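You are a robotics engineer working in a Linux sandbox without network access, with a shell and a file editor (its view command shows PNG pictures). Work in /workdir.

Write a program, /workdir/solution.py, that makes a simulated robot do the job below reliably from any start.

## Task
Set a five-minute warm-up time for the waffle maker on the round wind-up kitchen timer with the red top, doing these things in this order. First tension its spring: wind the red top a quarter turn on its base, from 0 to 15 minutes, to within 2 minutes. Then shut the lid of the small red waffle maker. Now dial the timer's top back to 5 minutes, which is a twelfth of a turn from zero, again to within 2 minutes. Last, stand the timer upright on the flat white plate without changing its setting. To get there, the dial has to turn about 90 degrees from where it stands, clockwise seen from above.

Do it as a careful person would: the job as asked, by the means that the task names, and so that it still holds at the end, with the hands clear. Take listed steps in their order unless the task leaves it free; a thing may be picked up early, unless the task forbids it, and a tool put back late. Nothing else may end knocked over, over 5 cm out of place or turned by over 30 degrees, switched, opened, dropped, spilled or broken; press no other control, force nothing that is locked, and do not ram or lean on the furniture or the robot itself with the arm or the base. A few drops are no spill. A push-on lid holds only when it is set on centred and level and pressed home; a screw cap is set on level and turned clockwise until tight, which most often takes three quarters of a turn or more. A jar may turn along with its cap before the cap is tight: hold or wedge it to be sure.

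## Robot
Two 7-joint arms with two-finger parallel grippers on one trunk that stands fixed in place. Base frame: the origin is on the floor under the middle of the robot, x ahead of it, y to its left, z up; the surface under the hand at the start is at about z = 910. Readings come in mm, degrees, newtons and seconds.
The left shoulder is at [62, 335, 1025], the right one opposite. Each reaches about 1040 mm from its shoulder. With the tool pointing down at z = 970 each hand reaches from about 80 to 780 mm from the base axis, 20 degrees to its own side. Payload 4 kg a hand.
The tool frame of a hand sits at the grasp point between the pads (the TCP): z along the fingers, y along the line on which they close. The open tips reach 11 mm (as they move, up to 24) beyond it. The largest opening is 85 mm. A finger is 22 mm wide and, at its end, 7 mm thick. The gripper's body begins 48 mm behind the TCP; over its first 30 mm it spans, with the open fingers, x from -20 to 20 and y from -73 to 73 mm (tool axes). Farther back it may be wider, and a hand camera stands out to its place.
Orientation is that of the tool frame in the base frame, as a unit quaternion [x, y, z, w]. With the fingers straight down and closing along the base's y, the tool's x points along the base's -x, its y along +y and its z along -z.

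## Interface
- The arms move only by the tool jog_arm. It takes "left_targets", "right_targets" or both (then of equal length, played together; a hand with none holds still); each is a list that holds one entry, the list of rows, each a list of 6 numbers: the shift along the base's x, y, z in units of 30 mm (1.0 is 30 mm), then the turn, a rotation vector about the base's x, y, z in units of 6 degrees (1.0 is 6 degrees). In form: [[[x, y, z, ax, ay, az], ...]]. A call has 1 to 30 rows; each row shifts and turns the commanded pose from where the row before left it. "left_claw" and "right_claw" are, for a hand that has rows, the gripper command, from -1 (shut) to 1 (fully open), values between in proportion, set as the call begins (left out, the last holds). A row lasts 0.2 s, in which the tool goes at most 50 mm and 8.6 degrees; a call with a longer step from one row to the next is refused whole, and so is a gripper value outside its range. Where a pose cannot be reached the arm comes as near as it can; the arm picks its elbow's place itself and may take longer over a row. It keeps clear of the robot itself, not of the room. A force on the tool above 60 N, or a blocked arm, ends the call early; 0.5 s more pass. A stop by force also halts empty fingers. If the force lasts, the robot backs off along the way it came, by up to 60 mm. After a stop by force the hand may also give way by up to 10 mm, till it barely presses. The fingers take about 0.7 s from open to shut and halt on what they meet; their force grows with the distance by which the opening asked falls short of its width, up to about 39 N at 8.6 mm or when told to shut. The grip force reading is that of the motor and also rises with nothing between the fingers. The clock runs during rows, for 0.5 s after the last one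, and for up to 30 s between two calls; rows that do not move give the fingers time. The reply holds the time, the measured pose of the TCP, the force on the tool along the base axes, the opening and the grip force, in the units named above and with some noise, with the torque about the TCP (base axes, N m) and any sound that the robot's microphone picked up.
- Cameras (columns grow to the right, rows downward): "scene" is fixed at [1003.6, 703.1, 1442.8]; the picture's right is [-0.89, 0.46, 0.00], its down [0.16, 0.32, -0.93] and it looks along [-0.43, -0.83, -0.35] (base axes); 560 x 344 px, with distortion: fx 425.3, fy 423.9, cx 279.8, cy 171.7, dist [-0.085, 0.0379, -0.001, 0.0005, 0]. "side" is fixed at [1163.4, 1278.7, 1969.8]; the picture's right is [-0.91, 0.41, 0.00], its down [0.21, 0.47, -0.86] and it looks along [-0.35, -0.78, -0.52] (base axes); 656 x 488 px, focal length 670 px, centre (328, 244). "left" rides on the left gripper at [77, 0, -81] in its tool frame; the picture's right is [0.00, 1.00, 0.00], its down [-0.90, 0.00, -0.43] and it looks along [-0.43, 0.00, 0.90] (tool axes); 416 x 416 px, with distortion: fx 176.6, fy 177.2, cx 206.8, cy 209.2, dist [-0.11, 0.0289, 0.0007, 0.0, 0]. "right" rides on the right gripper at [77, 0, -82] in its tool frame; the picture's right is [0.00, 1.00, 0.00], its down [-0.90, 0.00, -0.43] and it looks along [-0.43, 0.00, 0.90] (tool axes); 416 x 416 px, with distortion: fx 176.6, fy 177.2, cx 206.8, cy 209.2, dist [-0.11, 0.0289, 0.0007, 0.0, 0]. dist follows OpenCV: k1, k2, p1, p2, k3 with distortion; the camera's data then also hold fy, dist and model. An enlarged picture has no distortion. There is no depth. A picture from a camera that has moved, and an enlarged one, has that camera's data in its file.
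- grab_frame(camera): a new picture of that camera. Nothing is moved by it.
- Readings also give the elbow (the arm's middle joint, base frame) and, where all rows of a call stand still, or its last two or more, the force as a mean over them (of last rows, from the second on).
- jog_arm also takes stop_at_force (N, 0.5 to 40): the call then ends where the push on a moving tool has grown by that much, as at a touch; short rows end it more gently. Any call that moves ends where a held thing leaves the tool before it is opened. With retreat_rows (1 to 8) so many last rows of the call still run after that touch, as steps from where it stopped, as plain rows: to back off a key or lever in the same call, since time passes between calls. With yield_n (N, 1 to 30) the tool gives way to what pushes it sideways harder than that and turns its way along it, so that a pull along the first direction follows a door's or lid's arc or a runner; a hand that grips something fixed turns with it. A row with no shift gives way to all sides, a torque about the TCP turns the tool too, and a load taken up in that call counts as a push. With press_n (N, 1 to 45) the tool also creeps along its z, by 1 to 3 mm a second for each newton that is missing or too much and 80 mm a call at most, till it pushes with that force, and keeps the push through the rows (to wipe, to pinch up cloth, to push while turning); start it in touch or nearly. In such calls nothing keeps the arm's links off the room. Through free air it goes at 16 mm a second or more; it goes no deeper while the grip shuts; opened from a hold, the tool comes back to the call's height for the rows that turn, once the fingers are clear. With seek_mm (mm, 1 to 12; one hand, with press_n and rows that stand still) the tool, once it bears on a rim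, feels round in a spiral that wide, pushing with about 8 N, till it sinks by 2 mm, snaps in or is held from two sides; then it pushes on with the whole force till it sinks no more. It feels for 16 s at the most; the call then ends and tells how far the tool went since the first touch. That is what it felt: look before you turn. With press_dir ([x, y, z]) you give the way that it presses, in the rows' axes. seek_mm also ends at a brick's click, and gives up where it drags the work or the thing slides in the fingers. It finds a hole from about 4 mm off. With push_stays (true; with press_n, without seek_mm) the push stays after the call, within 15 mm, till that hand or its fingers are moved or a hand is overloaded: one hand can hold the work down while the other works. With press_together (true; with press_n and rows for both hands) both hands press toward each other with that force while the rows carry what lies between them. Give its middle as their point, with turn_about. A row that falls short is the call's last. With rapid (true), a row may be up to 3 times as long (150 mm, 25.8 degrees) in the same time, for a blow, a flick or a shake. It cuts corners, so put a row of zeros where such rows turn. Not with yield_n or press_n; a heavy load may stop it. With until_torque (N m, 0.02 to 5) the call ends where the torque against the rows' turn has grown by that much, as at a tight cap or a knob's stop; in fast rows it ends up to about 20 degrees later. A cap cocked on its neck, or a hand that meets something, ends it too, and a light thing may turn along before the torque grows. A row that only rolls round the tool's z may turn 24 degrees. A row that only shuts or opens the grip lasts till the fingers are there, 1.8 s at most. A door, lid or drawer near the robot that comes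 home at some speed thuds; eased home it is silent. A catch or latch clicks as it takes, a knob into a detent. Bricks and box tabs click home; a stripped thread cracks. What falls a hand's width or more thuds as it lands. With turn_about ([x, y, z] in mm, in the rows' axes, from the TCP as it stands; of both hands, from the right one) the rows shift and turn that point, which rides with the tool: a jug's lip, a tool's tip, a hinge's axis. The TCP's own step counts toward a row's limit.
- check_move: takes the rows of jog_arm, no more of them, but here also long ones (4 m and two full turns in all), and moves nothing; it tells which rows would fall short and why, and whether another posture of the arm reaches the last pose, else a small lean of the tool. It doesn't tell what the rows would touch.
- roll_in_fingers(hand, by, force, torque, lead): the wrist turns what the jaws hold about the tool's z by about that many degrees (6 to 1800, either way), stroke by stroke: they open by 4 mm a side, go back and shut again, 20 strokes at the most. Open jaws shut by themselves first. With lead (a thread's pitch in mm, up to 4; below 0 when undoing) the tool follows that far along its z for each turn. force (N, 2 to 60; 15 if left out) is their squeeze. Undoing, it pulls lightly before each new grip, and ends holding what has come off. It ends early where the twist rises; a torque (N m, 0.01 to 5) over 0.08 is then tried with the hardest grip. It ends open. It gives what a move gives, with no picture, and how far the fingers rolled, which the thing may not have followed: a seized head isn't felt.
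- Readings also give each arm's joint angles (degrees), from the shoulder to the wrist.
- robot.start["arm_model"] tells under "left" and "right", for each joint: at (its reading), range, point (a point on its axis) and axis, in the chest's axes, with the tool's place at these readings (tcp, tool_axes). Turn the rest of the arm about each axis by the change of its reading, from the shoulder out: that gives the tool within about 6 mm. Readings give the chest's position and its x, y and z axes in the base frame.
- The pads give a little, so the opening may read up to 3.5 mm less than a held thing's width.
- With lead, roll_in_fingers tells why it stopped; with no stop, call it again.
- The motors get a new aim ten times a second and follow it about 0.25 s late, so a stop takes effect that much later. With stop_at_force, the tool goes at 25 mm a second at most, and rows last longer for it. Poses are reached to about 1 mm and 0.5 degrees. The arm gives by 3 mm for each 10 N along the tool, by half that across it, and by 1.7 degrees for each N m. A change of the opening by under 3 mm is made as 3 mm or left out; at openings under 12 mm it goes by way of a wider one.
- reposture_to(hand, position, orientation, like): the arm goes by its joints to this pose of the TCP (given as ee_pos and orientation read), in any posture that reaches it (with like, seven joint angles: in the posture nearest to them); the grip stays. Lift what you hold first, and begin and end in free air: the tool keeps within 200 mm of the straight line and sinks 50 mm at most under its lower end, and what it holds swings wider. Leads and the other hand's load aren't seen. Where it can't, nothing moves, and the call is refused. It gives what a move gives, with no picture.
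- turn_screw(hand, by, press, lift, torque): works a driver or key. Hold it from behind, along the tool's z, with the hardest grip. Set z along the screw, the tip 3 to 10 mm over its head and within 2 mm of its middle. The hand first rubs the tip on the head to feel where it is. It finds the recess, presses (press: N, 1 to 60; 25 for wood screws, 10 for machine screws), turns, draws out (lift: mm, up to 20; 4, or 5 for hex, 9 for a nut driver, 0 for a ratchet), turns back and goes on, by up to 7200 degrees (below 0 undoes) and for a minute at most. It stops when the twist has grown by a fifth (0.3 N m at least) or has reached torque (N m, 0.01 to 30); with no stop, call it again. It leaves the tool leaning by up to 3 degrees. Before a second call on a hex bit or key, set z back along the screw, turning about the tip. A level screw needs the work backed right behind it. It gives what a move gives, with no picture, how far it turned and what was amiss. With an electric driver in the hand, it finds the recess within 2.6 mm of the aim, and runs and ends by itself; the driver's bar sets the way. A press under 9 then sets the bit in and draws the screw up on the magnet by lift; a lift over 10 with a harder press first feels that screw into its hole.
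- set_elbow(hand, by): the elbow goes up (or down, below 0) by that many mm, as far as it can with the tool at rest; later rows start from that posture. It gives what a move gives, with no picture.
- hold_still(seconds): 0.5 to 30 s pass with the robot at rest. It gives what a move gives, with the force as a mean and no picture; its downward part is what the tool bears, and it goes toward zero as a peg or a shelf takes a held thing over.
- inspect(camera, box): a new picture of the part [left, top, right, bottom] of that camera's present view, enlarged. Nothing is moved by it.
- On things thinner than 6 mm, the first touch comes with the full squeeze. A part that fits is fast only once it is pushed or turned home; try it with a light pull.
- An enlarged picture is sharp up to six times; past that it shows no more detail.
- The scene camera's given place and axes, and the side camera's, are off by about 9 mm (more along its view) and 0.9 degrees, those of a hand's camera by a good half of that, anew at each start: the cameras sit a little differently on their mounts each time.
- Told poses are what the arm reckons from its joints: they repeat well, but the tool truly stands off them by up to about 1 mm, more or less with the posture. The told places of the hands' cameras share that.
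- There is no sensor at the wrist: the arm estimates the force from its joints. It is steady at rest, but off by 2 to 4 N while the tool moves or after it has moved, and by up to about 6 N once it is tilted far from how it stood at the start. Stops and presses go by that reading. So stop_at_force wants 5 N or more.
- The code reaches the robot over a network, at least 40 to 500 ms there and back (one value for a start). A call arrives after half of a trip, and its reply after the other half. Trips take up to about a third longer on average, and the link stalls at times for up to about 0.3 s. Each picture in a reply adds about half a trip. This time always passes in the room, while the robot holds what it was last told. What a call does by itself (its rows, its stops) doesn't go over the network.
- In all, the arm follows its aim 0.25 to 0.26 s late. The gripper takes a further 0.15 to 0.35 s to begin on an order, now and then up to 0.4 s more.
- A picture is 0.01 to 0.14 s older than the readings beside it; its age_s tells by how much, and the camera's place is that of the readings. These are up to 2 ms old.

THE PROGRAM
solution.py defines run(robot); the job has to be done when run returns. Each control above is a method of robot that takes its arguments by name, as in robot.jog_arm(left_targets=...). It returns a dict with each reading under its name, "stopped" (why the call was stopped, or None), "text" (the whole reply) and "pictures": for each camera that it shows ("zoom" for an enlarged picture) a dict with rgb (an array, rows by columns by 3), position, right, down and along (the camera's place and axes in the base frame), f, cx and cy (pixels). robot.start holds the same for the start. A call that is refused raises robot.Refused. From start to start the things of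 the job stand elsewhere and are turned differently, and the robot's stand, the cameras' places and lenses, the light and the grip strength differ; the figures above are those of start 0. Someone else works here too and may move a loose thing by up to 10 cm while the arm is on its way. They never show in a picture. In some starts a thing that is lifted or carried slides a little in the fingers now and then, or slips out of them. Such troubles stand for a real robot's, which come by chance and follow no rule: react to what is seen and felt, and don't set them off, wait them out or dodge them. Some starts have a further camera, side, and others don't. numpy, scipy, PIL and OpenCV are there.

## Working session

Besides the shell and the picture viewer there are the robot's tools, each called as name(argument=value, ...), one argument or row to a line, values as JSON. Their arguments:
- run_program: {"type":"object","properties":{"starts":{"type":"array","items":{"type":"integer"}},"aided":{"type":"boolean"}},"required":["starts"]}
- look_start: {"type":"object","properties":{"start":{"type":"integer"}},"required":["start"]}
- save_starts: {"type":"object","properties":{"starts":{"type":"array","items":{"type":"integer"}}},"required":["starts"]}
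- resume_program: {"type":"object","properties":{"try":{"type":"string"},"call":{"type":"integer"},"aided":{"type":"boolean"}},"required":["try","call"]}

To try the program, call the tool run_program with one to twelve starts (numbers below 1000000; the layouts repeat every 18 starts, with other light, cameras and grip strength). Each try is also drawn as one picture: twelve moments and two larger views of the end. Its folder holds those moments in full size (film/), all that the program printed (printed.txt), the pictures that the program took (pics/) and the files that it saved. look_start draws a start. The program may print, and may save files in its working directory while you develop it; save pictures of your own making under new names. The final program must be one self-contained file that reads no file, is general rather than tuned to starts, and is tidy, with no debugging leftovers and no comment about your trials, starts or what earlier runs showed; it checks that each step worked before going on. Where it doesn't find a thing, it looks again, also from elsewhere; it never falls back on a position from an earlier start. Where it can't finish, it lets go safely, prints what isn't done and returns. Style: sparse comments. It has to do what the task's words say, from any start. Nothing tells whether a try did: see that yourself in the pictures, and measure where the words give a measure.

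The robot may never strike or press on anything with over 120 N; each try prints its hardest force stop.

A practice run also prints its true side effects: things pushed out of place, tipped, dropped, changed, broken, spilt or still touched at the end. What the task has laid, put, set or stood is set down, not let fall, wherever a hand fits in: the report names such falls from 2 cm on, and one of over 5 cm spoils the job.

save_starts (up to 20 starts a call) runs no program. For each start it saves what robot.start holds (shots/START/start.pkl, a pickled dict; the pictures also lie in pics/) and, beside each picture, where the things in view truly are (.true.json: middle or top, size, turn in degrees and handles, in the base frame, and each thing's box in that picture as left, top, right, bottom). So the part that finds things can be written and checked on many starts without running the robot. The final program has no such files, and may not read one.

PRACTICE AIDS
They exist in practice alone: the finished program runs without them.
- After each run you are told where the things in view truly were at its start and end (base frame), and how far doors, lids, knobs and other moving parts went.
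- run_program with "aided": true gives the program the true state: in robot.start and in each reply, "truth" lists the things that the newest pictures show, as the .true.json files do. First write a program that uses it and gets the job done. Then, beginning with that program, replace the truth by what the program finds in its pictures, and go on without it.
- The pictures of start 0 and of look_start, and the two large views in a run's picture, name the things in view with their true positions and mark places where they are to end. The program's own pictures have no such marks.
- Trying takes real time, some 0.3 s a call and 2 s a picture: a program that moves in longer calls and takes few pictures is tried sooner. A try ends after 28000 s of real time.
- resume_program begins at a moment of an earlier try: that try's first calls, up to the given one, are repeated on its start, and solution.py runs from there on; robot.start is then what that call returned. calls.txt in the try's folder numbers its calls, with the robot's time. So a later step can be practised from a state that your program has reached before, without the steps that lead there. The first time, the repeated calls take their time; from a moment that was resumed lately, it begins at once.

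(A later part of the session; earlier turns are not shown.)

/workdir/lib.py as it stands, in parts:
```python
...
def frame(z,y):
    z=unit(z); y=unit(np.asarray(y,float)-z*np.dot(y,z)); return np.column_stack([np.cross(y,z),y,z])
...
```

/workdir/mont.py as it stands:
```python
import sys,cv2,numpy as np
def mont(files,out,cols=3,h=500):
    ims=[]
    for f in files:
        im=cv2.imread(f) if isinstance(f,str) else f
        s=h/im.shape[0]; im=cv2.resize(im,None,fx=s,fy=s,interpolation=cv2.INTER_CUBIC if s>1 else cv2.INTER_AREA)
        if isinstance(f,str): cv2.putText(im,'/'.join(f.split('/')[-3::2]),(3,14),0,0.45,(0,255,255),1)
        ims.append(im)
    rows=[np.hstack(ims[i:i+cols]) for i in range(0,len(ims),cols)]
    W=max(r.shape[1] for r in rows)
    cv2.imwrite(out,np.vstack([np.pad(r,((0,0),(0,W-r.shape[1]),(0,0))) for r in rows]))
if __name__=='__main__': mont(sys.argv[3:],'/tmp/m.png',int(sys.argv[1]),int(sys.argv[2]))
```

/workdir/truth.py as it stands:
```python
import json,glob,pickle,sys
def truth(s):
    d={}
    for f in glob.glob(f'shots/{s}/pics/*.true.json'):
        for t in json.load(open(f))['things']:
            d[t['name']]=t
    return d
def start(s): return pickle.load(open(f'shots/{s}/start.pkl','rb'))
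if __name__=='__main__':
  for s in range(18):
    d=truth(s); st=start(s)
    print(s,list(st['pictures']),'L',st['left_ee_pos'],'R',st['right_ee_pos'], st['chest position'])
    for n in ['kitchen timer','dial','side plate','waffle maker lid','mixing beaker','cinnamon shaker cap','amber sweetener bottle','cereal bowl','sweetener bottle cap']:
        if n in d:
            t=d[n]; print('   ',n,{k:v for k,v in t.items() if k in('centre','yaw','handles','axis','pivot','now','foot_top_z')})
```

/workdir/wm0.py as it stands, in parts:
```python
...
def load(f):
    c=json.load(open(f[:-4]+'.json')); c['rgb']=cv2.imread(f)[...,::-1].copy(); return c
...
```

```bash
cd /workdir && python truth.py | head -120; python -c "
from truth import *
s=start(0); print(s.keys()); import json; print(json.dumps(s['arm_model']['right'])[:2500])"
```

```text
0 ['scene', 'right', 'left', 'side'] L [356.1, 122.7, 1222.7] R [319.6, -198.0, 1223.7] [0.0, -0.1, 1024.9]
    kitchen timer {'centre': [344.0, -145.0, 927.0], 'yaw': 117.0, 'foot_top_z': [910.0, 944.0]}
    dial {'centre': [344.0, -145.0, 958.0], 'axis': [0.0, 0.0, -1.0], 'pivot': [344.0, -145.0, 949.0], 'now': 0.0}
    side plate {'centre': [347.0, 2.0, 920.0], 'yaw': -89.0, 'foot_top_z': [910.0, 930.0]}
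    waffle maker lid {'centre': [951.0, -85.0, 1036.0], 'handles': [[965.0, -112.0, 1110.0]], 'axis': [0.89, 0.45, 0.0], 'pivot': [932.0, -48.0, 985.0], 'now': 114.0}
    mixing beaker {'centre': [735.0, 99.0, 1023.0], 'yaw': 84.0, 'foot_top_z': [928.0, 1118.0]}
    cinnamon shaker cap {'centre': [720.0, -36.0, 1047.0], 'yaw': -124.0, 'foot_top_z': [1034.0, 1059.0]}
    amber sweetener bottle {'centre': [649.0, -57.0, 976.0], 'yaw': -90.0, 'foot_top_z': [928.0, 1024.0]}
    cereal bowl {'centre': [565.0, 227.0, 962.0], 'yaw': -90.0, 'foot_top_z': [928.0, 996.0]}
    sweetener bottle cap {'centre': [518.0, -165.0, 917.0], 'yaw': -90.0, 'foot_top_z': [910.0, 924.0]}
1 ['scene', 'right', 'left', 'side'] L [363.0, 98.3, 1223.0] R [321.8, -193.7, 1252.1] [0.1, 0.1, 1024.8]
    kitchen timer {'centre': [278.0, -292.0, 927.0], 'yaw': 112.0, 'foot_top_z': [910.0, 944.0]}
    dial {'centre': [278.0, -292.0, 958.0], 'axis': [0.0, 0.0, -1.0], 'pivot': [278.0, -292.0, 949.0], 'now': 0.0}
    side plate {'centre': [294.0, 204.0, 920.0], 'yaw': -115.0, 'foot_top_z': [910.0, 930.0]}
    waffle maker lid {'centre': [901.0, -85.0, 1036.0], 'handles': [[915.0, -112.0, 1110.0]], 'axis': [0.89, 0.45, 0.0], 'pivot': [882.0, -48.0, 985.0], 'now': 114.0}
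    mixing beaker {'centre': [685.0, 99.0, 1023.0], 'yaw': 84.0, 'foot_top_z': [928.0, 1118.0]}
    cinnamon shaker cap {'centre': [670.0, -36.0, 1047.0], 'yaw': -124.0, 'foot_top_z': [1034.0, 1059.0]}
    amber sweetener bottle {'centre': [599.0, -56.0, 976.0], 'yaw': -90.0, 'foot_top_z': [928.0, 1024.0]}
    cereal bowl {'centre': [514.0, 227.0, 962.0], 'yaw': -90.0, 'foot_top_z': [928.0, 996.0]}
    sweetener bottle cap {'centre': [468.0, -165.0, 917.0], 'yaw': -90.0, 'foot_top_z': [910.0, 924.0]}
2 ['scene', 'right', 'left', 'side'] L [366.5, 85.7, 1223.1] R [343.8, -152.9, 1223.7] [0.2, -0.0, 1024.7]
    kitchen timer {'centre': [341.0, -233.0, 927.0], 'yaw': 23.0, 'foot_top_z': [910.0, 944.0]}
    dial {'centre': [341.0, -233.0, 958.0], 'axis': [0.0, 0.0, -1.0], 'pivot': [341.0, -233.0, 949.0], 'now': 0.0}
    side plate {'centre': [289.0, 184.0, 920.0], 'yaw': -3.0, 'foot_top_z': [910.0, 930.0]}
    waffle maker lid {'centre': [901.0, -85.0, 1036.0], 'handles': [[915.0, -112.0, 1110.0]], 'axis': [0.89, 0.45, 0.0], 'pivot': [882.0, -48.0, 985.0], 'now': 114.0}
    mixing beaker {'centre': [685.0, 99.0, 1023.0], 'yaw': 84.0, 'foot_top_z': [928.0, 1118.0]}
    cinnamon shaker cap {'centre': [670.0, -36.0, 1047.0], 'yaw': -124.0, 'foot_top_z': [1034.0, 1059.0]}
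    amber sweetener bottle {'centre': [599.0, -57.0, 976.0], 'yaw': -90.0, 'foot_top_z': [928.0, 1024.0]}
    cereal bowl {'centre': [515.0, 227.0, 962.0], 'yaw': -90.0, 'foot_top_z': [928.0, 996.0]}
    sweetener bottle cap {'centre': [468.0, -165.0, 917.0], 'yaw': -90.0, 'foot_top_z': [910.0, 924.0]}
3 ['scene', 'right', 'left', 'side'] L [350.7, 135.8, 1223.5] R [322.3, -194.6, 1223.2] [0.1, 0.1, 1024.7]
    kitchen timer {'centre': [424.0, -306.0, 927.0], 'yaw': -94.0, 'foot_top_z': [910.0, 944.0]}
    dial {'centre': [424.0, -306.0, 958.0], 'axis': [0.0, 0.0, -1.0], 'pivot': [424.0, -306.0, 949.0], 'now': 0.0}
    side plate {'centre': [349.0, 19.0, 920.0], 'yaw': 28.0, 'foot_top_z': [910.0, 930.0]}
    waffle maker lid {'centre': [951.0, -35.0, 1036.0], 'handles': [[965.0, -62.0, 1110.0]], 'axis': [0.89, 0.45, 0.0], 'pivot': [932.0, 2.0, 985.0], 'now': 114.0}
    mixing beaker {'centre': [735.0, 149.0, 1023.0], 'yaw': 84.0, 'foot_top_z': [928.0, 1118.0]}
    cinnamon shaker cap {'centre': [721.0, 14.0, 1047.0], 'yaw': -124.0, 'foot_top_z': [1034.0, 1059.0]}
    amber sweetener bottle {'centre': [649.0, -7.0, 976.0], 'yaw': -90.0, 'foot_top_z': [928.0, 1024.0]}
    cereal bowl {'centre': [565.0, 277.0, 962.0], 'yaw': -90.0, 'foot_top_z': [928.0, 996.0]}
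    sweetener bottle cap {'centre': [518.0, -115.0, 917.0], 'yaw': -90.0, 'foot_top_z': [910.0, 924.0]}
4 ['scene', 'right', 'left', 'side'] L [363.9, 98.4, 1223.5] R [332.9, -175.1, 1224.1] [0.3, 0.1, 1024.9]
    kitchen timer {'centre': [426.0, -249.0, 927.0], 'yaw': -136.0, 'foot_top_z': [910.0, 944.0]}
    dial {'centre': [426.0, -249.0, 958.0], 'axis': [0.0, 0.0, -1.0], 'pivot': [426.0, -249.0, 949.0], 'now': 0.0}
    side plate {'centre': [336.0, 32.0, 920.0], 'yaw': 160.0, 'foot_top_z': [910.0, 930.0]}
    waffle maker lid {'centre': [901.0, -85.0, 1036.0], 'handles': [[915.0, -112.0, 1110.0]], 'axis': [0.89, 0.45, 0.0], 'pivot': [882.0, -48.0, 985.0], 'now': 114.0}
    mixing beaker {'centre': [685.0, 99.0, 1023.0], 'yaw': 84.0, 'foot_top_z': [928.0, 1118.0]}
    cinnamon shaker cap {'centre': [670.0, -36.0, 1047.0], 'yaw': -124.0, 'foot_top_z': [1034.0, 1059.0]}
    amber sweetener bottle {'centre': [599.0, -57.0, 976.0], 'yaw': -90.0, 'foot_top_z': [928.0, 1024.0]}
    cereal bowl {'centre': [515.0, 227.0, 962.0], 'yaw': -90.0, 'foot_top_z': [928.0, 996.0]}
    sweetener bottle cap {'centre': [468.0, -165.0, 917.0], 'yaw': -90.0, 'foot_top_z': [910.0, 924.0]}
5 ['scene', 'right', 'left', 'side'] L [372.1, 55.1, 1223.7] R [303.4, -222.9, 1223.5] [-0.2, 0.0, 1024.8]
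    kitchen timer {'centre': [390.0, -253.0, 927.0], 'yaw': 175.0, 'foot_top_z': [910.0, 944.0]}
    dial {'centre': [390.0, -253.0, 958.0], 'axis': [0.0, 0.0, -1.0], 'pivot': [390.0, -253.0, 949.0], 'now': 0.0}
    side plate {'centre': [364.0, -41.0, 920.0], 'yaw': -170.0, 'foot_top_z': [910.0, 930.0]}
    waffle maker lid {'centre': [901.0, -135.0, 1036.0], 'handles': [[915.0, -162.0, 1110.0]], 'axis': [0.89, 0.45, 0.0], 'pivot': [882.0, -98.0, 985.0], 'now': 114.0}
    mixing beaker {'centre': [685.0, 49.0, 1023.0], 'yaw': 84.0, 'foot_top_z': [928.0, 1118.0]}
    cinnamon shaker cap {'centre': [670.0, -86.0, 1047.0], 'yaw': -124.0, 'foot_top_z': [1034.0, 1059.0]}
    amber sweetener bottle {'centre': [599.0, -106.0, 976.0], 'yaw': -90.0, 'foot_top_z': [928.0, 1024.0]}
    cereal bowl {'centre': [514.0, 177.0, 962.0], 'yaw': -90.0, 'foot_top_z': [928.0, 996.0]}
    sweetener bottle cap {'centre': [468.0, -215.0, 917.0], 'yaw': -90.0, 'foot_top_z': [910.0, 924.0]}
6 ['scene', 'right', 'left', 'side'] L [373.4, 45.3, 1223.7] R [335.9, -313.7, 1223.6] [-0.1, 0.1, 1024.8]
    kitchen timer {'centre': [352.0, -401.0, 927.0], 'yaw': -113.0, 'foot_top_z': [910.0, 944.0]}
    dial {'centre': [352.0, -401.0, 958.0], 'axis': [0.0, 0.0, -1.0], 'pivot': [352.0, -401.0, 949.0], 'now': 0.0}
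    side plate {'centre': [292.0, -147.0, 920.0], 'yaw': 122.0, 'foot_top_z': [910.0, 930.0]}
    waffle maker lid {'centre': [901.0, -135.0, 1036.0], 'handles': [[915.0, -162.0, 1110.0]], 'axis': [0.89, 0.45, 0.0], 'pivot': [882.0, -98.0, 985.0], 'now': 114.0}
    mixing beaker {'centre': [685.0, 49.0, 1023.0], 'yaw': 84.0, 'foot_top_z': [928.0, 1118.0]}
    cinnamon shaker cap {'centre': [670.0, -86.0, 1047.0], 'yaw': -124.0, 'foot_top_z': [1034.0, 1059.0]}
    amber sweetener bottle {'centre': [599.0, -107.0, 976.0], 'yaw': -90.0, 'foot_top_z': [928.0, 1024.0]}
    cereal bowl {'centre': [515.0, 177.0, 962.0], 'yaw': -90.0, 'foot_top_z': [928.0, 996.0]}
    sweetener bottle cap {'centre': [468.0, -215.0, 917.0], 'yaw': -90.0, 'foot_top_z': [910.0, 924.0]}
7 ['scene', 'right', 'left', 'side'] L [353.4, 128.4, 1223.4] R [340.8, -158.5, 1223.4] [-0.0, -0.0, 1024.8]
    kitchen timer {'centre': [438.0, -252.0, 927.0], 'yaw': -133.0, 'foot_top_z': [910.0, 944.0]}
    dial {'centre': [438.0, -252.0, 958.0], 'axis': [0.0, 0.0, -1.0], 'pivot': [438.0, -252.0, 949.0], 'now': 0.0}
    side plate {'centre': [325.0, 97.0, 920.0], 'yaw': 12.0, 'foot_top_z': [910.0, 930.0]}
    waffle maker lid {'centre': [901.0, -85.0, 1036.0], 'handles': [[915.0, -112.0, 1110.0]], 'axis': [0.89, 0.45, 0.0], 'pivot': [882.0, -48.0, 985.0], 'now': 114.0}
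    mixing beaker {'centre': [685.0, 99.0, 1023.0], 'yaw': 84.0, 'foot_top_z': [928.0, 1118.0]}
    cinnamon shaker cap {'centre': [670.0, -36.0, 1047.0], 'yaw': -124.0, 'foot_top_z': [1034.0, 1059.0]}
    amber sweetener bottle {'centre': [599.0, -57.0, 976.0], 'yaw': -90.0, 'foot_top_z': [928.0, 1024.0]}
    cereal bowl {'centre': [515.0, 227.0, 962.0], 'yaw': -90.0, 'foot_top_z': [928.0, 996.0]}
    sweetener bottle cap {'centre': [468.0, -165.0, 917.0], 'yaw': -90.0, 'foot_top_z': [910.0, 924.0]}
8 ['scene', 'right', 'left', 'side'] L [345.1, 150.2, 1223.5] R [347.8, -143.5, 1223.6] [0.0, -0.1, 1025.1]
    kitchen timer {'centre': [280.0, -181.0, 927.0], 'yaw': 52.0, 'foot_top_z': [910.0, 944.0]}
    dial {'centre': [280.0, -181.0, 958.0], 'axis': [0.0, 0.0, -1.0], 'pivot': [280.0, -181.0, 949.0], 'now': 0.0}
    side plate {'centre': [358.0, 61.0, 920.0], 'yaw': 96.0, 'foot_top_z': [910.0, 930.0]}
    waffle maker lid {'centre': [901.0, -35.0, 1036.0], 'handles': [[915.0, -62.0, 1110.0]], 'axis': [0.89, 0.45, 0.0], 'pivot': [882.0, 2.0, 985.0], 'now': 114.0}
    mixing beaker {'centre': [685.0, 149.0, 1023.0], 'yaw': 84.0, 'foot_top_z': [928.0, 1118.0]}
    cinnamon shaker cap {'centre': [671.0, 14.0, 1047.0], 'yaw': -124.0, 'foot_top_z': [1034.0, 1059.0]}
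    amber sweetener bottle {'centre': [599.0, -7.0, 976.0], 'yaw': -90.0, 'foot_top_z': [928.0, 1024.0]}
    cereal bowl {'centre': [515.0, 277.0, 962.0], 'yaw': -90.0, 'foot_top_z': [928.0, 996.0]}
    sweetener bottle cap {'centre': [468.0, -115.0, 917.0], 'yaw': -90.0, 'foot_top_z': [910.0, 924.0]}
9 ['scene', 'right', 'left', 'side'] L [366.6, 85.0, 1223.4] R [329.9, -181.9, 1248.8] [0.2, -0.1, 1024.7]
    kitchen timer {'centre': [341.0, -377.0, 927.0], 'yaw': -11.0, 'foot_top_z': [910.0, 944.0]}
    dial {'centre': [341.0, -377.0, 958.0], 'axis': [0.0, 0.0, -1.0], 'pivot': [341.0, -377.0, 949.0], 'now': 0.0}
    side plate {'centre': [285.0, 198.0, 920.0], 'yaw': -89.0, 'foot_top_z': [910.0, 930.0]}
    waffle maker lid {'centre': [901.0, -85.0, 1036.0], 'handles': [[915.0, -112.0, 1110.0]], 'axis': [0.89, 0.45, 0.0], 'pivot': [882.0, -48.0, 985.0], 'now': 114.0}
    mixing beaker {'centre': [685.0, 99.0, 1023.0], 'yaw': 84.0, 'foot_top_z': [928.0, 1118.0]}
    cinnamon shaker cap {'centre': [670.0, -36.0, 1047.0], 'yaw': -124.0, 'foot_top_z': [1034.0, 1059.0]}
    amber sweetener bottle {'centre': [599.0, -57.0, 976.0], 'yaw': -90.0, 'foot_top_z': [928.0, 1024.0]}
    cereal bowl {'centre': [515.0, 227.0, 962.0], 'yaw': -90.0, 'foot_top_z': [928.0, 996.0]}
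    sweetener bottle cap {'centre': [468.0, -165.0, 917.0], 'yaw': -90.0, 'foot_top_z': [910.0, 924.0]}
10 ['scene', 'right', 'left', 'side'] L [340.0, 160.5, 1223.6] R [341.6, -156.6, 1247.3] [0.2, 0.0, 1024.7]
    kitchen timer {'centre': [415.0, -26.0, 927.0], 'yaw': 67.0, 'foot_top_z': [910.0, 944.0]}
    dial {'centre': [415.0, -26.0, 958.0], 'axis': [0.0, 0.0, -1.0], 'pivot': [415.0, -26.0, 949.0], 'now': 0.0}
    side plate {'centre': [305.0, 166.0, 920.0], 'yaw': 116.0, 'foot_top_z': [910.0, 930.0]}
    waffle maker lid {'centre': [901.0, -85.0, 1036.0], 'handles': [[915.0, -112.0, 1110.0]], 'axis': [0.89, 0.45, 0.0], 'pivot': [882.0, -48.0, 985.0], 'now': 114.0}
    mixing beaker {'centre': [685.0, 99.0, 1023.0], 'yaw': 84.0, 'foot_top_z': [928.0, 1118.0]}
    cinnamon shaker cap {'centre': [670.0, -36.0, 1047.0], 'yaw': -124.0, 'foot_top_z': [1034.0, 1059.0]}
    amber sweetener bottle {'centre': [599.0, -57.0, 976.0], 'yaw': -90.0, 'foot_top_z': [928.0, 1024.0]}
    cereal bowl {'centre': [515.0, 227.0, 962.0], 'yaw': -90.0, 'foot_top_z': [928.0, 996.0]}
    sweetener bottle cap {'centre': [468.0, -165.0, 917.0], 'yaw': -90.0, 'foot_top_z': [910.0, 924.0]}
11 ['scene', 'right', 'left', 'side'] L [369.8, 65.4, 1223.6] R [325.1, -189.2, 1223.6] [0.0, 0.1, 1024.8]
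    kitchen timer {'centre': [322.0, -208.0, 927.0], 'yaw': 110.0, 'foot_top_z': [910.0, 944.0]}
    dial {'centre': [322.0, -208.0, 958.0], 'axis': [0.0, 0.0, -1.0], 'pivot': [322.0, -208.0, 949.0], 'now': 0.0}
    side plate {'centre': [343.0, -65.0, 920.0], 'yaw': -94.0, 'foot_top_z': [910.0, 930.0]}
    waffle maker lid {'centre': [901.0, -135.0, 1036.0], 'handles': [[915.0, -162.0, 1110.0]], 'axis': [0.89, 0.45, 0.0], 'pivot': [882.0, -98.0, 985.0], 'now': 114.0}
    mixing beaker {'centre': [685.0, 49.0, 1023.0], 'yaw': 84.0, 'foot_top_z': [928.0, 1118.0]}
    cinnamon shaker cap {'centre': [670.0, -86.0, 1047.0], 'yaw': -124.0, 'foot_top_z': [1034.0, 1059.0]}
    amber sweetener bottle {'centre': [599.0, -107.0, 976.0], 'yaw': -90.0, 'foot_top_z': [928.0, 1024.0]}
    cereal bowl {'centre': [515.0, 177.0, 962.0], 'yaw': -90.0, 'foot_top_z': [928.0, 996.0]}
    sweetener bottle cap {'centre': [468.0, -215.0, 917.0], 'yaw': -90.0, 'foot_top_z': [910.0, 924.0]}
dict_keys(['stopped', 'text', 't', 'left_ee_pos', 'left_orientation', 'left_wrist_force', 'left_moment', 'left_grip_width', 'left_finger_force', 'left_joint angles', 'left_elbow', 'right_ee_pos', 'right_orientation', 'right_wrist_force', 'right_moment', 'right_grip_width', 'right_finger_force', 'right_joint angles', 'right_elbow', 'chest position', 'chest axes', 'pictures', 'arm_model'])
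{"at": [110.66, -11.19, 67.31, 76.77, 10.86, 107.2, 139.51], "range": [[-175.0, 175.0], [-126.0, 126.0], [-175.0, 175.0], [2.0, 145.0], [-175.0, 175.0], [-117.0, 117.0], [-175.0, 175.0]], "point": [[60.0, -330.0, -128.4], [65.0, -328.1, 0.0], [85.4, -364.0, 206.4], [95.5, -397.7, 413.9], [242.5, -264.0, 477.0], [319.3, -198.2, 508.5], [319.5, -198.0, 341.1]], "axis": [[0.0, 0.0, 1.0], [-0.9357, -0.3527, 0.0], [-0.0684, 0.1815, -0.981], [-0.6802, 0.7109, 0.179], [-0.7261, -0.6199, -0.2974], [-0.6491, 0.7607, -0.0009], [-0.0019, -0.0004, 1.0]], "slides": [false, false, false, false, false, false, false], "tcp": [319.7, -197.9, 199.0], "tool_axes": [[-1.0, 0.0004, -0.0019], [0.0004, 1.0, 0.0004], [0.0019, 0.0004, -1.0]]}Exception ignored on flushing sys.stdout:
BrokenPipeError: [Errno 32] Broken pipe
```

View /workdir/start0/pics/000_side.png

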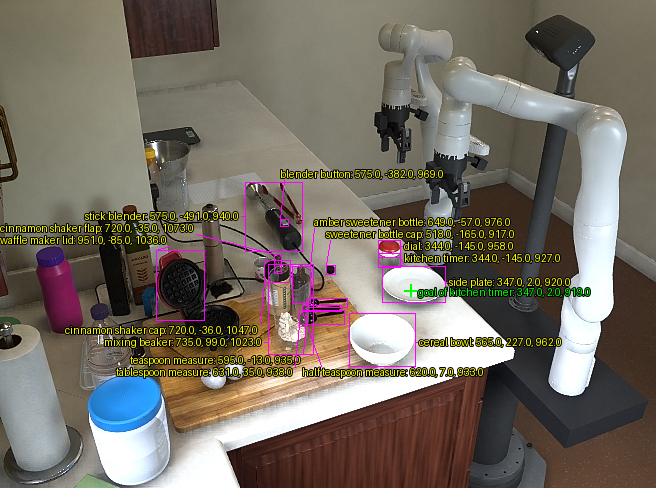

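View /workdir/start0/pics/000_scene.png

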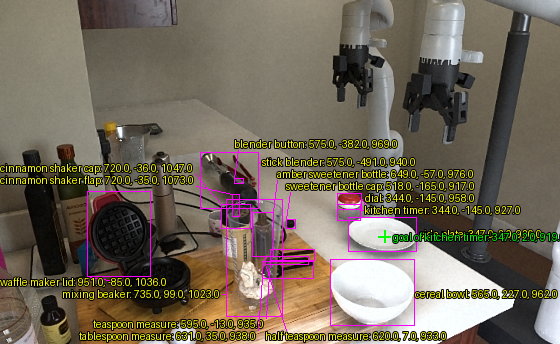

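```bash
cd /workdir && python -c "
import pickle,numpy as np
from mont import mont
L=pickle.load(open('runs/005_start5/log.pkl','rb'))
T=[l for l in L if l['tag']=='timer']; W=[l for l in L if l['tag']=='waffle']
ims=[T[0]['full'],T[0]['zoom'],T[2]['full'],T[2]['zoom'],W[0]['full'],W[0]['zoom'],W[3]['full'],W[3]['zoom']]
mont([np.ascontiguousarray(c['rgb'][...,::-1]) for c in ims],'/tmp/m.png',4,416)
"
```

```text
(no output)
```

View /tmp/m.png

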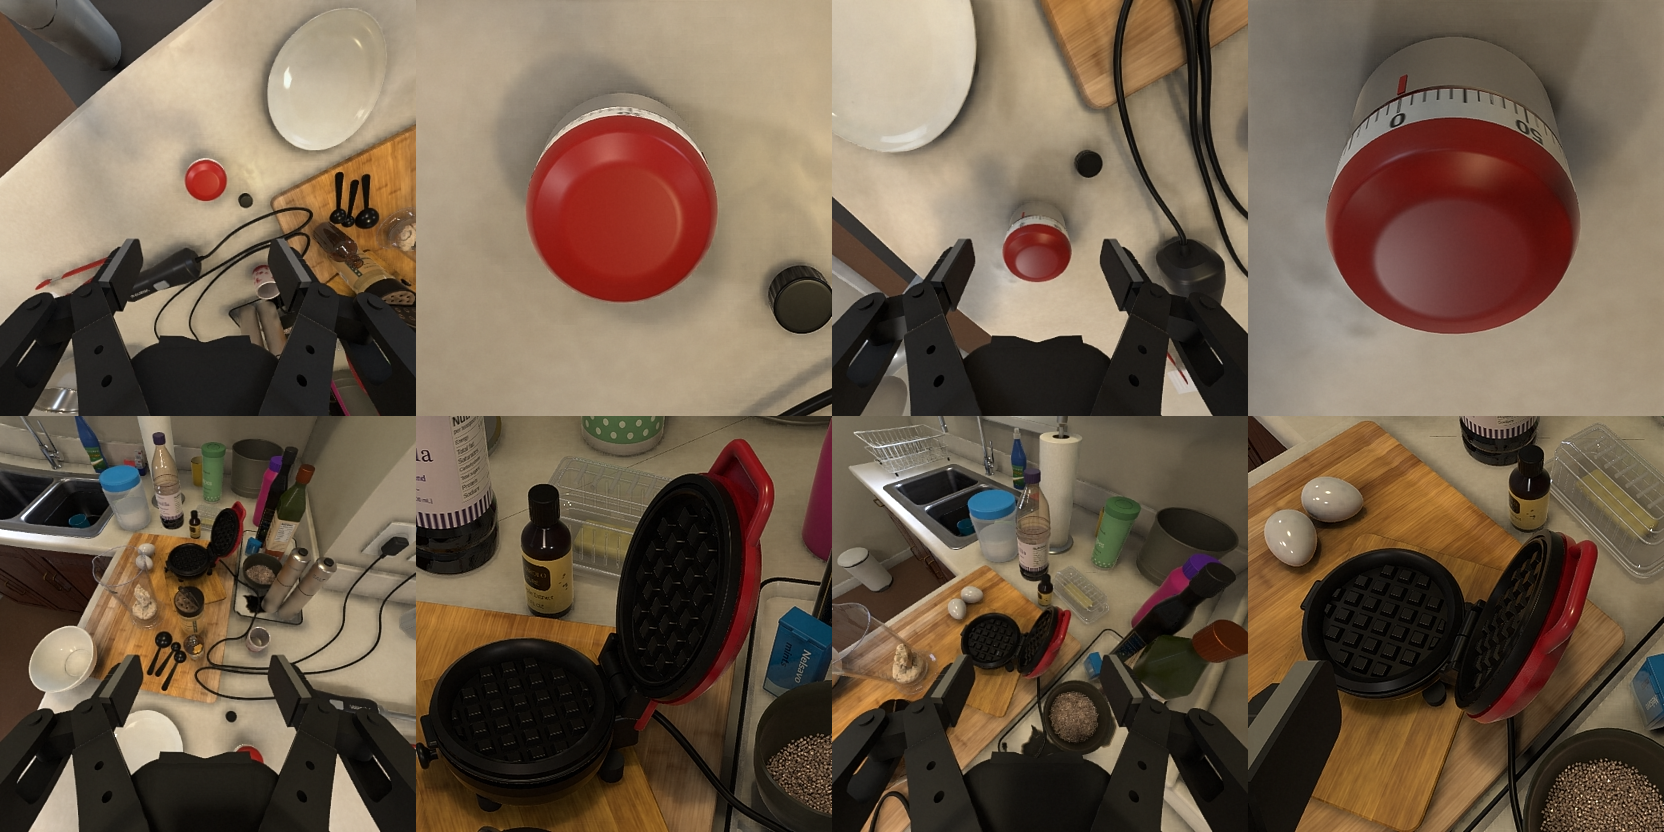

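```bash
mkdir -p /workdir/src && cd /workdir && cat > src/a_see.py <<'EOF'
"""Wind the kitchen timer, shut the waffle maker, dial back and stand the timer on the plate.

Lengths are in mm and angles in degrees, in the base frame. The right arm does the work.
"""
import cv2
import numpy as np
from scipy.optimize import least_squares, minimize
from scipy.spatial.transform import Rotation

COUNTER = 910.0
UP = np.array([0.0, 0.0, 1.0])

TIMER_RADIUS = 31.0
TIMER_TOP = ((31.0, 49.6), (30.5, 52.4), (28.3, 57.2), (19.0, 62.0))  # red part: radius, height
DEGREES_PER_MINUTE = 6.0
PLATE_RADIUS = 84.0
PLATE_RIM = 20.0


class Trouble(Exception):
    """A step could not be done."""


# ---------------------------------------------------------------- geometry

def wrap(angle):
    return (angle + 180.0) % 360.0 - 180.0


def heading(azimuth):
    a = np.radians(azimuth)
    return np.stack([np.cos(a), np.sin(a), np.zeros_like(a)], -1)


def bearing(v):
    return np.degrees(np.arctan2(v[1], v[0]))


def apart(a, b):
    return np.hypot(a[0] - b[0], a[1] - b[1])


def turn(vector):
    return Rotation.from_rotvec(np.radians(vector)).as_matrix()


def tool(azimuth, dip=90.0, roll=0.0):
    """Tool axes for fingers that dip below a heading; pointing down, the camera lies that way."""
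    z = heading(azimuth) * np.cos(np.radians(dip)) - UP * np.sin(np.radians(dip))
    y = heading(azimuth - 90.0)
    return turn(z * roll) @ np.column_stack([np.cross(y, z), y, z])


def revolve(profile, step):
    """Points on the surface that a profile of (radius, height) pairs sweeps around z."""
    ring = heading(np.arange(0.0, 360.0, step))
    return np.vstack([ring * radius + UP * height for radius, height in profile])


def ramp(x, zero, one):
    return np.clip((x - zero) / (one - zero), 0.0, 1.0)


# ---------------------------------------------------------------- pictures

class View:
    """A picture whose camera pose is corrected by a mounting error (shift and turn)."""

    def __init__(self, picture, mount):
        self.picture = picture
        self.rgb = np.asarray(picture["rgb"])
        axes = np.column_stack([picture["right"], picture["down"], picture["along"]])
        self.eye = np.asarray(picture["position"], float) + axes @ mount[:3]
        self.axes = axes @ turn(mount[3:])
        self.focus = np.array([picture["f"], picture.get("fy") or picture["f"]])
        self.centre = np.array([picture["cx"], picture["cy"]])
        self.dist = np.zeros(5) if picture.get("dist") is None else np.array(picture["dist"], float)

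    def project(self, points):
        q = (points - self.eye) @ self.axes
        depth = np.maximum(q[..., 2], 1.0)
        x, y = q[..., 0] / depth, q[..., 1] / depth
        k1, k2, p1, p2, k3 = self.dist
        r2 = x * x + y * y
        k = 1 + r2 * (k1 + r2 * (k2 + r2 * k3))
        bent = [x * k + 2 * p1 * x * y + p2 * (r2 + 2 * x * x), y * k + 2 * p2 * x * y + p1 * (r2 + 2 * y * y)]
        return np.stack(bent, -1) * self.focus + self.centre

    def on_level(self, pixel, z):
        """Where the ray through a pixel meets a height, or None."""
        flat = ((np.asarray(pixel, float) - self.centre) / self.focus).reshape(1, 1, 2)
        ray = self.axes @ np.append(cv2.undistortPoints(flat, np.eye(3), self.dist), 1.0)
        reach = (z - self.eye[2]) / ray[2]
        return self.eye + ray * reach if reach > 0 else None

    def sample(self, image, points):
        uv = np.clip(self.project(points), -1e4, 1e4).astype(np.float32)
        return cv2.remap(image, uv[..., 0], uv[..., 1], cv2.INTER_LINEAR)

    def scale(self, point):
        """Pixels per mm at a point."""
        return self.focus[0] / max((point - self.eye) @ self.axes[:, 2], 1.0)

    def channels(self, blur=0.7):
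        return cv2.split(cv2.GaussianBlur(self.rgb.astype(np.float32), (0, 0), blur))

    def redness(self):
        r, g, b = self.channels()
        return (r - np.maximum(g, b)) / (r + 12)


CELL = 2.0


def floor_plan(z):
    """A level grid over the part of the counter that a hand pointing down can work on."""
    x, y = np.meshgrid(np.arange(100.0, 760.0, CELL), np.arange(-700.0, 500.0, CELL))
    return np.dstack([x, y, np.full_like(x, z)])


def polar_kernel(radius):
    x, y = np.meshgrid(*[np.arange(-radius, radius + 1.0, CELL)] * 2)
    return np.hypot(x, y), np.arctan2(y, x)


def mean_over(image, weights):
    return cv2.filter2D(image, -1, (weights / np.abs(weights).sum()).astype(np.float32))


# ---------------------------------------------------------------- timer

DIRECTIONS = heading(np.arange(0.0, 360.0, 10.0))[:, :2]
RED_TOP = revolve(TIMER_TOP, 4.0)


def spot_timer(view):
    """The middle of the timer's foot, roughly, from a wide picture; or None."""
    red = (view.redness() > 0.33).astype(np.uint8)
    blobs, _ = cv2.findContours(red, cv2.RETR_EXTERNAL, cv2.CHAIN_APPROX_SIMPLE)
    cv2.drawContours(red, blobs, -1, 1, -1)
    plan = floor_plan(COUNTER + 55)
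    red = view.sample(red.astype(np.float32), plan)
    r, _ = polar_kernel(50)
    match = mean_over(red, r < 29) - 2 * mean_over(red, (r > 40) & (r < 50))
    best = np.unravel_index(match.argmax(), match.shape)
    return np.append(plan[best][:2], COUNTER) if match[best] > 0.5 else None


def top_outline(view, foot):
    """How far the red top reaches in each direction of an enlarged picture; or None."""
    red = cv2.morphologyEx((view.redness() > 0.33).astype(np.uint8), cv2.MORPH_OPEN, np.ones((7, 7), np.uint8))
    blobs, _ = cv2.findContours(red, cv2.RETR_EXTERNAL, cv2.CHAIN_APPROX_NONE)
    hulls = [cv2.convexHull(blob) for blob in blobs]
    expected = np.pi * (TIMER_RADIUS * view.scale(foot + 55 * UP)) ** 2
    hulls = [hull for hull in hulls if cv2.contourArea(hull) > 0.4 * expected]
    if not hulls:
        return None
    return (max(hulls, key=cv2.contourArea)[:, 0] @ DIRECTIONS.T).max(0) + 0.5


def outline_error(view, outline, foot):
    return ((view.project(foot + RED_TOP) @ DIRECTIONS.T).max(0) - outline) / view.scale(foot + 55 * UP)


def fit_timer(view, outline, foot):
    """The middle of the timer's foot and the misfit of an upright timer there."""
    fit = least_squares(lambda x: outline_error(view, outline, x), foot, loss="cauchy", f_scale=0.4)
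    return fit.x, np.percentile(np.abs(fit.fun), 75)


def fit_mount(sightings, foot):
    """The camera's mounting error from outlines of the timer, and the worst picture's misfit."""
    def errors(x):
        misfits = [outline_error(View(view.picture, x[:6]), outline, np.append(x[6:], COUNTER))
                   for view, outline in sightings]
        return np.concatenate(misfits + [0.2 * x[:6] / [4, 4, 4, 0.6, 0.6, 0.6]])

    fit = least_squares(errors, np.append(np.zeros(6), foot[:2]), loss="soft_l1", f_scale=0.3)
    misfit = np.median(np.abs(fit.fun[:-6]).reshape(len(sightings), -1), axis=1).max()
    return fit.x[:6], misfit


ARC_STEP = 0.25
BAND = np.arange(49.4, 35.0, -0.2)  # heights of the printed band's rows


def dial_print():
    """The ink on the unrolled band, from its zero counter-clockwise."""
    ink = np.zeros((len(BAND), round(360 / ARC_STEP)), np.float32)

    def put(patch, middle, width, low, high):
        rows = np.flatnonzero((BAND > low) & (BAND < high))
        columns = np.arange(round((middle - width / 2) / ARC_STEP), round((middle + width / 2) / ARC_STEP) + 1)
        ink[np.ix_(rows, columns)] = cv2.resize(patch, (len(columns), len(rows)), interpolation=cv2.INTER_AREA)

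    for minute in range(60):
        put(np.full((1, 1), 0.7), minute * DEGREES_PER_MINUTE, 1.0, 35.5, 41.0 if minute % 5 else 42.6)
    for minute in (0, 10, 20, 40, 50):
        for i, digit in enumerate(str(minute)):
            glyph = cv2.putText(np.zeros((90, 90), np.uint8), digit, (10, 75), cv2.FONT_HERSHEY_SIMPLEX, 2.5, 1, 11)
            x, y, w, h = cv2.boundingRect(glyph)
            middle = minute * DEGREES_PER_MINUTE + 8.5 * (i - (len(str(minute)) - 1) / 2)
            put(glyph[y:y + h, x:x + w].astype(np.float32), middle, 7.5 * w / 46, 43.3, 48.8)
    return cv2.GaussianBlur(ink, (0, 0), 1.5)


DIAL_PRINT = dial_print()


def unroll(view, image, foot, heights, half_arc):
    """The near side of the timer's wall, unrolled, and the azimuth of each column."""
    middle = round(bearing(view.eye - foot) / ARC_STEP)
    azimuths = ARC_STEP * (middle + np.arange(-round(half_arc / ARC_STEP), round(half_arc / ARC_STEP)))
    return view.sample(image, foot + TIMER_RADIUS * heading(azimuths) + heights[:, None, None] * UP), azimuths


def find_mark(view, foot):
    """The azimuth of the red index mark on the base, or None."""
    strip, azimuths = unroll(view, view.redness(), foot, np.arange(24.5, 31.5, 0.25), 62)
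    profile = cv2.GaussianBlur(np.median(strip, axis=0), (0, 0), 3).ravel()
    profile -= np.median(profile)
    strong = profile > profile.max() / 2
    if profile.max() < 0.15 or np.ptp(azimuths[strong]) > 9:
        return None
    return wrap(azimuths[strong].mean())


def find_zero(view, foot):
    """The azimuth of the dial's zero and by how much that reading beats any other."""
    heights = np.arange(BAND[0] + 2.0, BAND[-1] - 2.0, -0.2)
    strip, azimuths = unroll(view, view.channels(0.5)[1], foot, heights, 52)
    ink = 1 - strip / (cv2.blur(np.percentile(strip, 75, axis=0)[None], (41, 1)) + 5)
    ink = np.clip(ink, 0, 0.6).astype(np.float32)
    loop = np.hstack([DIAL_PRINT, DIAL_PRINT[:, :len(azimuths) - 1]])
    match = np.max([cv2.matchTemplate(loop, ink[i:i + len(BAND)], cv2.TM_CCOEFF_NORMED)[0]
                    for i in range(0, len(heights) - len(BAND) + 1, 2)], axis=0)
    zeros = azimuths[0] - ARC_STEP * np.arange(len(match))
    best = match.argmax()
    return wrap(zeros[best]), match[best] - match[np.abs(wrap(zeros - zeros[best])) > 4].max()


# ---------------------------------------------------------------- plate

def spot_plate(view):
    """The middle of the plate's rim and how much of the rim shows, from a wide picture."""
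    plan = floor_plan(COUNTER + PLATE_RIM)
    r, g, b = [view.sample(channel, plan) for channel in view.channels(0.6)]
    shade = cv2.GaussianBlur(np.log(b + 10), (0, 0), 0.8)
    gx, gy = cv2.Sobel(shade, -1, 1, 0) / 8, cv2.Sobel(shade, -1, 0, 1) / 8
    power = gx * gx + gy * gy + 0.012 ** 2
    radius, angle = polar_kernel(90)
    ring = np.exp(-((radius - PLATE_RADIUS) / 2.0) ** 2)
    rim = (mean_over((gx * gx - gy * gy) / power, ring * np.cos(2 * angle))
           + mean_over(2 * gx * gy / power, ring * np.sin(2 * angle))) * 2 / np.pi
    best = np.unravel_index(rim.argmax(), rim.shape)
    return plan[best], rim[best], rim
EOF
cat > t_see.py <<'EOF'
exec(open('src/a_see.py').read())
from truth import *
import time
np.set_printoptions(precision=1,suppress=True)
for s in range(18):
    T=truth(s); st=start(s); out=[]
    for cam in('right','left'):
        v=View(st['pictures'][cam],np.zeros(6)); t=time.time()
        f=spot_timer(v); p,q,rim=spot_plate(v)
        P=floor_plan(930); far=np.hypot(P[...,0]-p[0],P[...,1]-p[1])>30
        out+= [cam, None if f is None else f[:2]-T['kitchen timer']['centre'][:2], p[:2]-T['side plate']['centre'][:2], round(float(q),2), round(float(rim[far].max()),2)]
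    print(s,*out,round(time.time()-t,2))
mount=pickle.load(open('mount.pkl','rb'))
for s in(0,5):
    L=[l for l in pickle.load(open(f'runs/005_start{s}/log.pkl','rb')) if l['tag']=='timer']
    S=[]
    for l in L:
        f=spot_timer(View(l['full'],np.zeros(6))); v=View(l['zoom'],np.zeros(6)); S.append((v,top_outline(v,f)))
    for sub in (range(7),(0,1,2,3),(1,2,3),(0,1,3)):
        m,mis=fit_mount([S[i] for i in sub],f); print(s,sub,m,round(mis,2))
    for l,(v,o) in zip(L,S):
        v=View(l['zoom'],m); w=View(l['full'],m); f=spot_timer(w); f2,e=fit_timer(v,o,f); p,q,_=spot_plate(w)
        print(f,f2,round(e,2),'cam',round(bearing(v.eye-f2)),'mark',find_mark(v,f2),'zero',np.round(find_zero(v,f2),2).tolist(),'true',wrap(truth(s)['kitchen timer']['yaw']-90),'plate',p[:2]-truth(s)['side plate']['centre'][:2],round(float(q),2))
EOF
python t_see.py
```

```text
0 right [ 0. -5.] [ 3. -4.] 0.89 0.69 left [-4.  7.] [-5.  0.] 0.88 0.59 0.08
1 right [-6.  2.] [-4.  2.] 0.84 0.79 left [4. 2.] [ 4. -8.] 0.86 0.53 0.07
2 right [5. 5.] [5. 2.] 0.72 0.7 left [ 5. 15.] [3. 0.] 0.8 0.54 0.06
3 right [-2. -2.] [-5.  9.] 0.7 0.55 left [-4. 10.] [-3.  1.] 0.7 0.59 0.07
4 right [4. 1.] [10.  0.] 0.67 0.6 left [-4. -1.] [ 0. -4.] 0.85 0.44 0.06
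5 right [-6. -3.] [-4. -5.] 0.8 0.74 left [-2.  1.] [ 2. -3.] 0.91 0.55 0.07
6 right [-8. -1.] [-8.  3.] 0.81 0.52 left None [ 0. -5.] 0.89 0.55 0.07
7 right [ 8. -2.] [ 9. -1.] 0.73 0.68 left [ 0. -4.] [ 1. -3.] 0.91 0.62 0.07
8 right [0. 3.] [2. 5.] 0.76 0.63 left [-2.  1.] [-4.  3.] 0.91 0.46 0.07
9 right [ 7. -5.] [11.  0.] 0.77 0.64 left None [ 5. -4.] 0.84 0.55 0.06
10 right [-15.  -8.] [-13.  -8.] 0.76 0.73 left [-1. -4.] [ 1. -8.] 0.84 0.73 0.07
11 right [-2.  4.] [-1.  3.] 0.82 0.7 left [ 2. -2.] [ 3. -1.] 0.81 0.66 0.07
12 right [0. 5.] [ 1. 15.] 0.8 0.67 left [6. 7.] [1. 5.] 0.82 0.61 0.07
13 right [-5.  3.] [-5.  0.] 0.77 0.55 left [-3.  7.] [1. 6.] 0.9 0.48 0.07
14 right [-9. -2.] [-11.  -6.] 0.79 0.75 left [-1. 12.] [ 3. -2.] 0.74 0.58 0.07
15 right [-6.  0.] [264. 390.] 0.75 0.61 left [4. 0.] [ 4. -4.] 0.92 0.5 0.07
16 right [ 2. -4.] [ 2. -7.] 0.83 0.72 left [4. 0.] [ 2. -1.] 0.86 0.61 0.07
17 right [-3.  4.] [-3.  2.] 0.88 0.7 left [-1.  2.] [-1. -6.] 0.82 0.59 0.07
0 range(0, 7) [ 4.7 -1.7  1.   0.2  0.  -0.2] 0.11
0 (0, 1, 2, 3) [ 4.8 -1.5  1.   0.3 -0.1 -0.1] 0.07
0 (1, 2, 3) [ 4.9 -2.   1.2  0.1 -0.   0.1] 0.06
0 (0, 1, 3) [ 4.9 -1.6  1.   0.2 -0.1 -0.1] 0.06
[ 342. -144.  910.] [ 343.4 -144.3  910.3] 0.09 cam 146 mark None zero [87.0, 0.0] true 27.0 plate [-1.  0.] 0.86
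[ 342. -144.  910.] [ 343.5 -144.4  909.9] 0.07 cam 148 mark None zero [27.0, 0.05] true 27.0 plate [-1.  0.] 0.73
[ 346. -140.  910.] [ 343.2 -144.2  910. ] 0.1 cam 58 mark 26.25 zero [26.5, 0.12] true 27.0 plate [-1.  0.] 0.67
[ 346. -146.  910.] [ 343.4 -144.4  910. ] 0.09 cam -33 mark 27.125 zero [26.75, 0.05] true 27.0 plate [1. 0.] 0.71
[ 344. -150.  910.] [ 343.6 -144.4  910.1] 0.12 cam -93 mark None zero [26.75, 0.02] true 27.0 plate [1. 0.] 0.7
[ 344. -144.  910.] [ 343.4 -144.1  909.9] 0.08 cam -174 mark None zero [-27.25, 0.02] true 27.0 plate [1. 2.] 0.77
[ 346. -144.  910.] [ 343.5 -144.1  909.8] 0.17 cam -3 mark 26.875 zero [26.25, 0.13] true 27.0 plate [1. 2.] 0.83
5 range(0, 7) [ 0.   2.8  0.7 -0.1  0.4 -0.1] 0.12
5 (0, 1, 2, 3) [ 1.2  2.9  0.6 -0.1  0.1  0.4] 0.08
5 (1, 2, 3) [1.  3.4 0.2 0.1 0.1 0.1] 0.07
5 (0, 1, 3) [ 1.   2.9  0.7 -0.1  0.1  0.3] 0.06
[ 388. -252.  910.] [ 390.1 -252.7  910.4] 0.08 cam 149 mark None zero [84.25, 0.01] true 85.0 plate [0. 1.] 0.78
[ 388. -252.  910.] [ 390.2 -252.7  910. ] 0.07 cam 149 mark 88.0 zero [84.5, 0.01] true 85.0 plate [ 24. -75.] 0.42
[ 392. -250.  910.] [ 390.  -253.   909.5] 0.12 cam 59 mark 84.75 zero [84.25, 0.15] true 85.0 plate [-126. -153.] 0.32
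[ 392. -254.  910.] [ 390.1 -252.7  909.9] 0.1 cam -30 mark None zero [84.5, 0.03] true 85.0 plate [ -50. -347.] 0.36
[ 390. -258.  910.] [ 390.3 -252.9  909.9] 0.06 cam -91 mark None zero [84.5, 0.07] true 85.0 plate [ 4. -1.] 0.44
[ 390. -252.  910.] [ 390.3 -253.   910.2] 0.08 cam -179 mark None zero [-11.5, 0.01] true 85.0 plate [2. 1.] 0.68
[ 392. -252.  910.] [ 390.5 -252.6  910. ] 0.06 cam -1 mark None zero [84.25, 0.05] true 85.0 plate [2. 1.] 0.69
```

```bash
cd /workdir && cat > t2.py <<'EOF'
exec(open('src/a_see.py').read())
from truth import *
from mont import mont
mount=pickle.load(open('mount.pkl','rb')); rows=[]
for s,i in((0,1),(0,2),(0,4),(0,5),(5,3),(5,4)):
    l=[l for l in pickle.load(open(f'runs/005_start{s}/log.pkl','rb')) if l['tag']=='timer'][i]
    v=View(l['zoom'],mount[s]); f=spot_timer(View(l['full'],mount[s])); f,_=fit_timer(v,top_outline(v,f),f)
    st,az=unroll(v,v.channels(0.5)[1],f,BAND,60); z=truth(s)['kitchen timer']['yaw']-90-.4
    T=DIAL_PRINT[:,np.round((az-z)/ARC_STEP).astype(int)%1440]
    rows.append(np.vstack([st/st.max()*255,255-T*255]).astype(np.uint8))
mont([cv2.cvtColor(r,cv2.COLOR_GRAY2BGR) for r in rows],'/tmp/m.png',2,240)
ims=[]
for s in(1,5,10,15):
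    v=View(start(s)['pictures']['right'],np.zeros(6)); p,q,rim=spot_plate(v)
    ims+=[v.sample(v.rgb[...,::-1].copy(),floor_plan(930)),cv2.cvtColor((np.clip(rim,0,1)*255).astype(np.uint8),cv2.COLOR_GRAY2BGR)]
mont(ims,'/tmp/m2.png',8,400)
EOF
python t2.py
```

```text
(no output)
```

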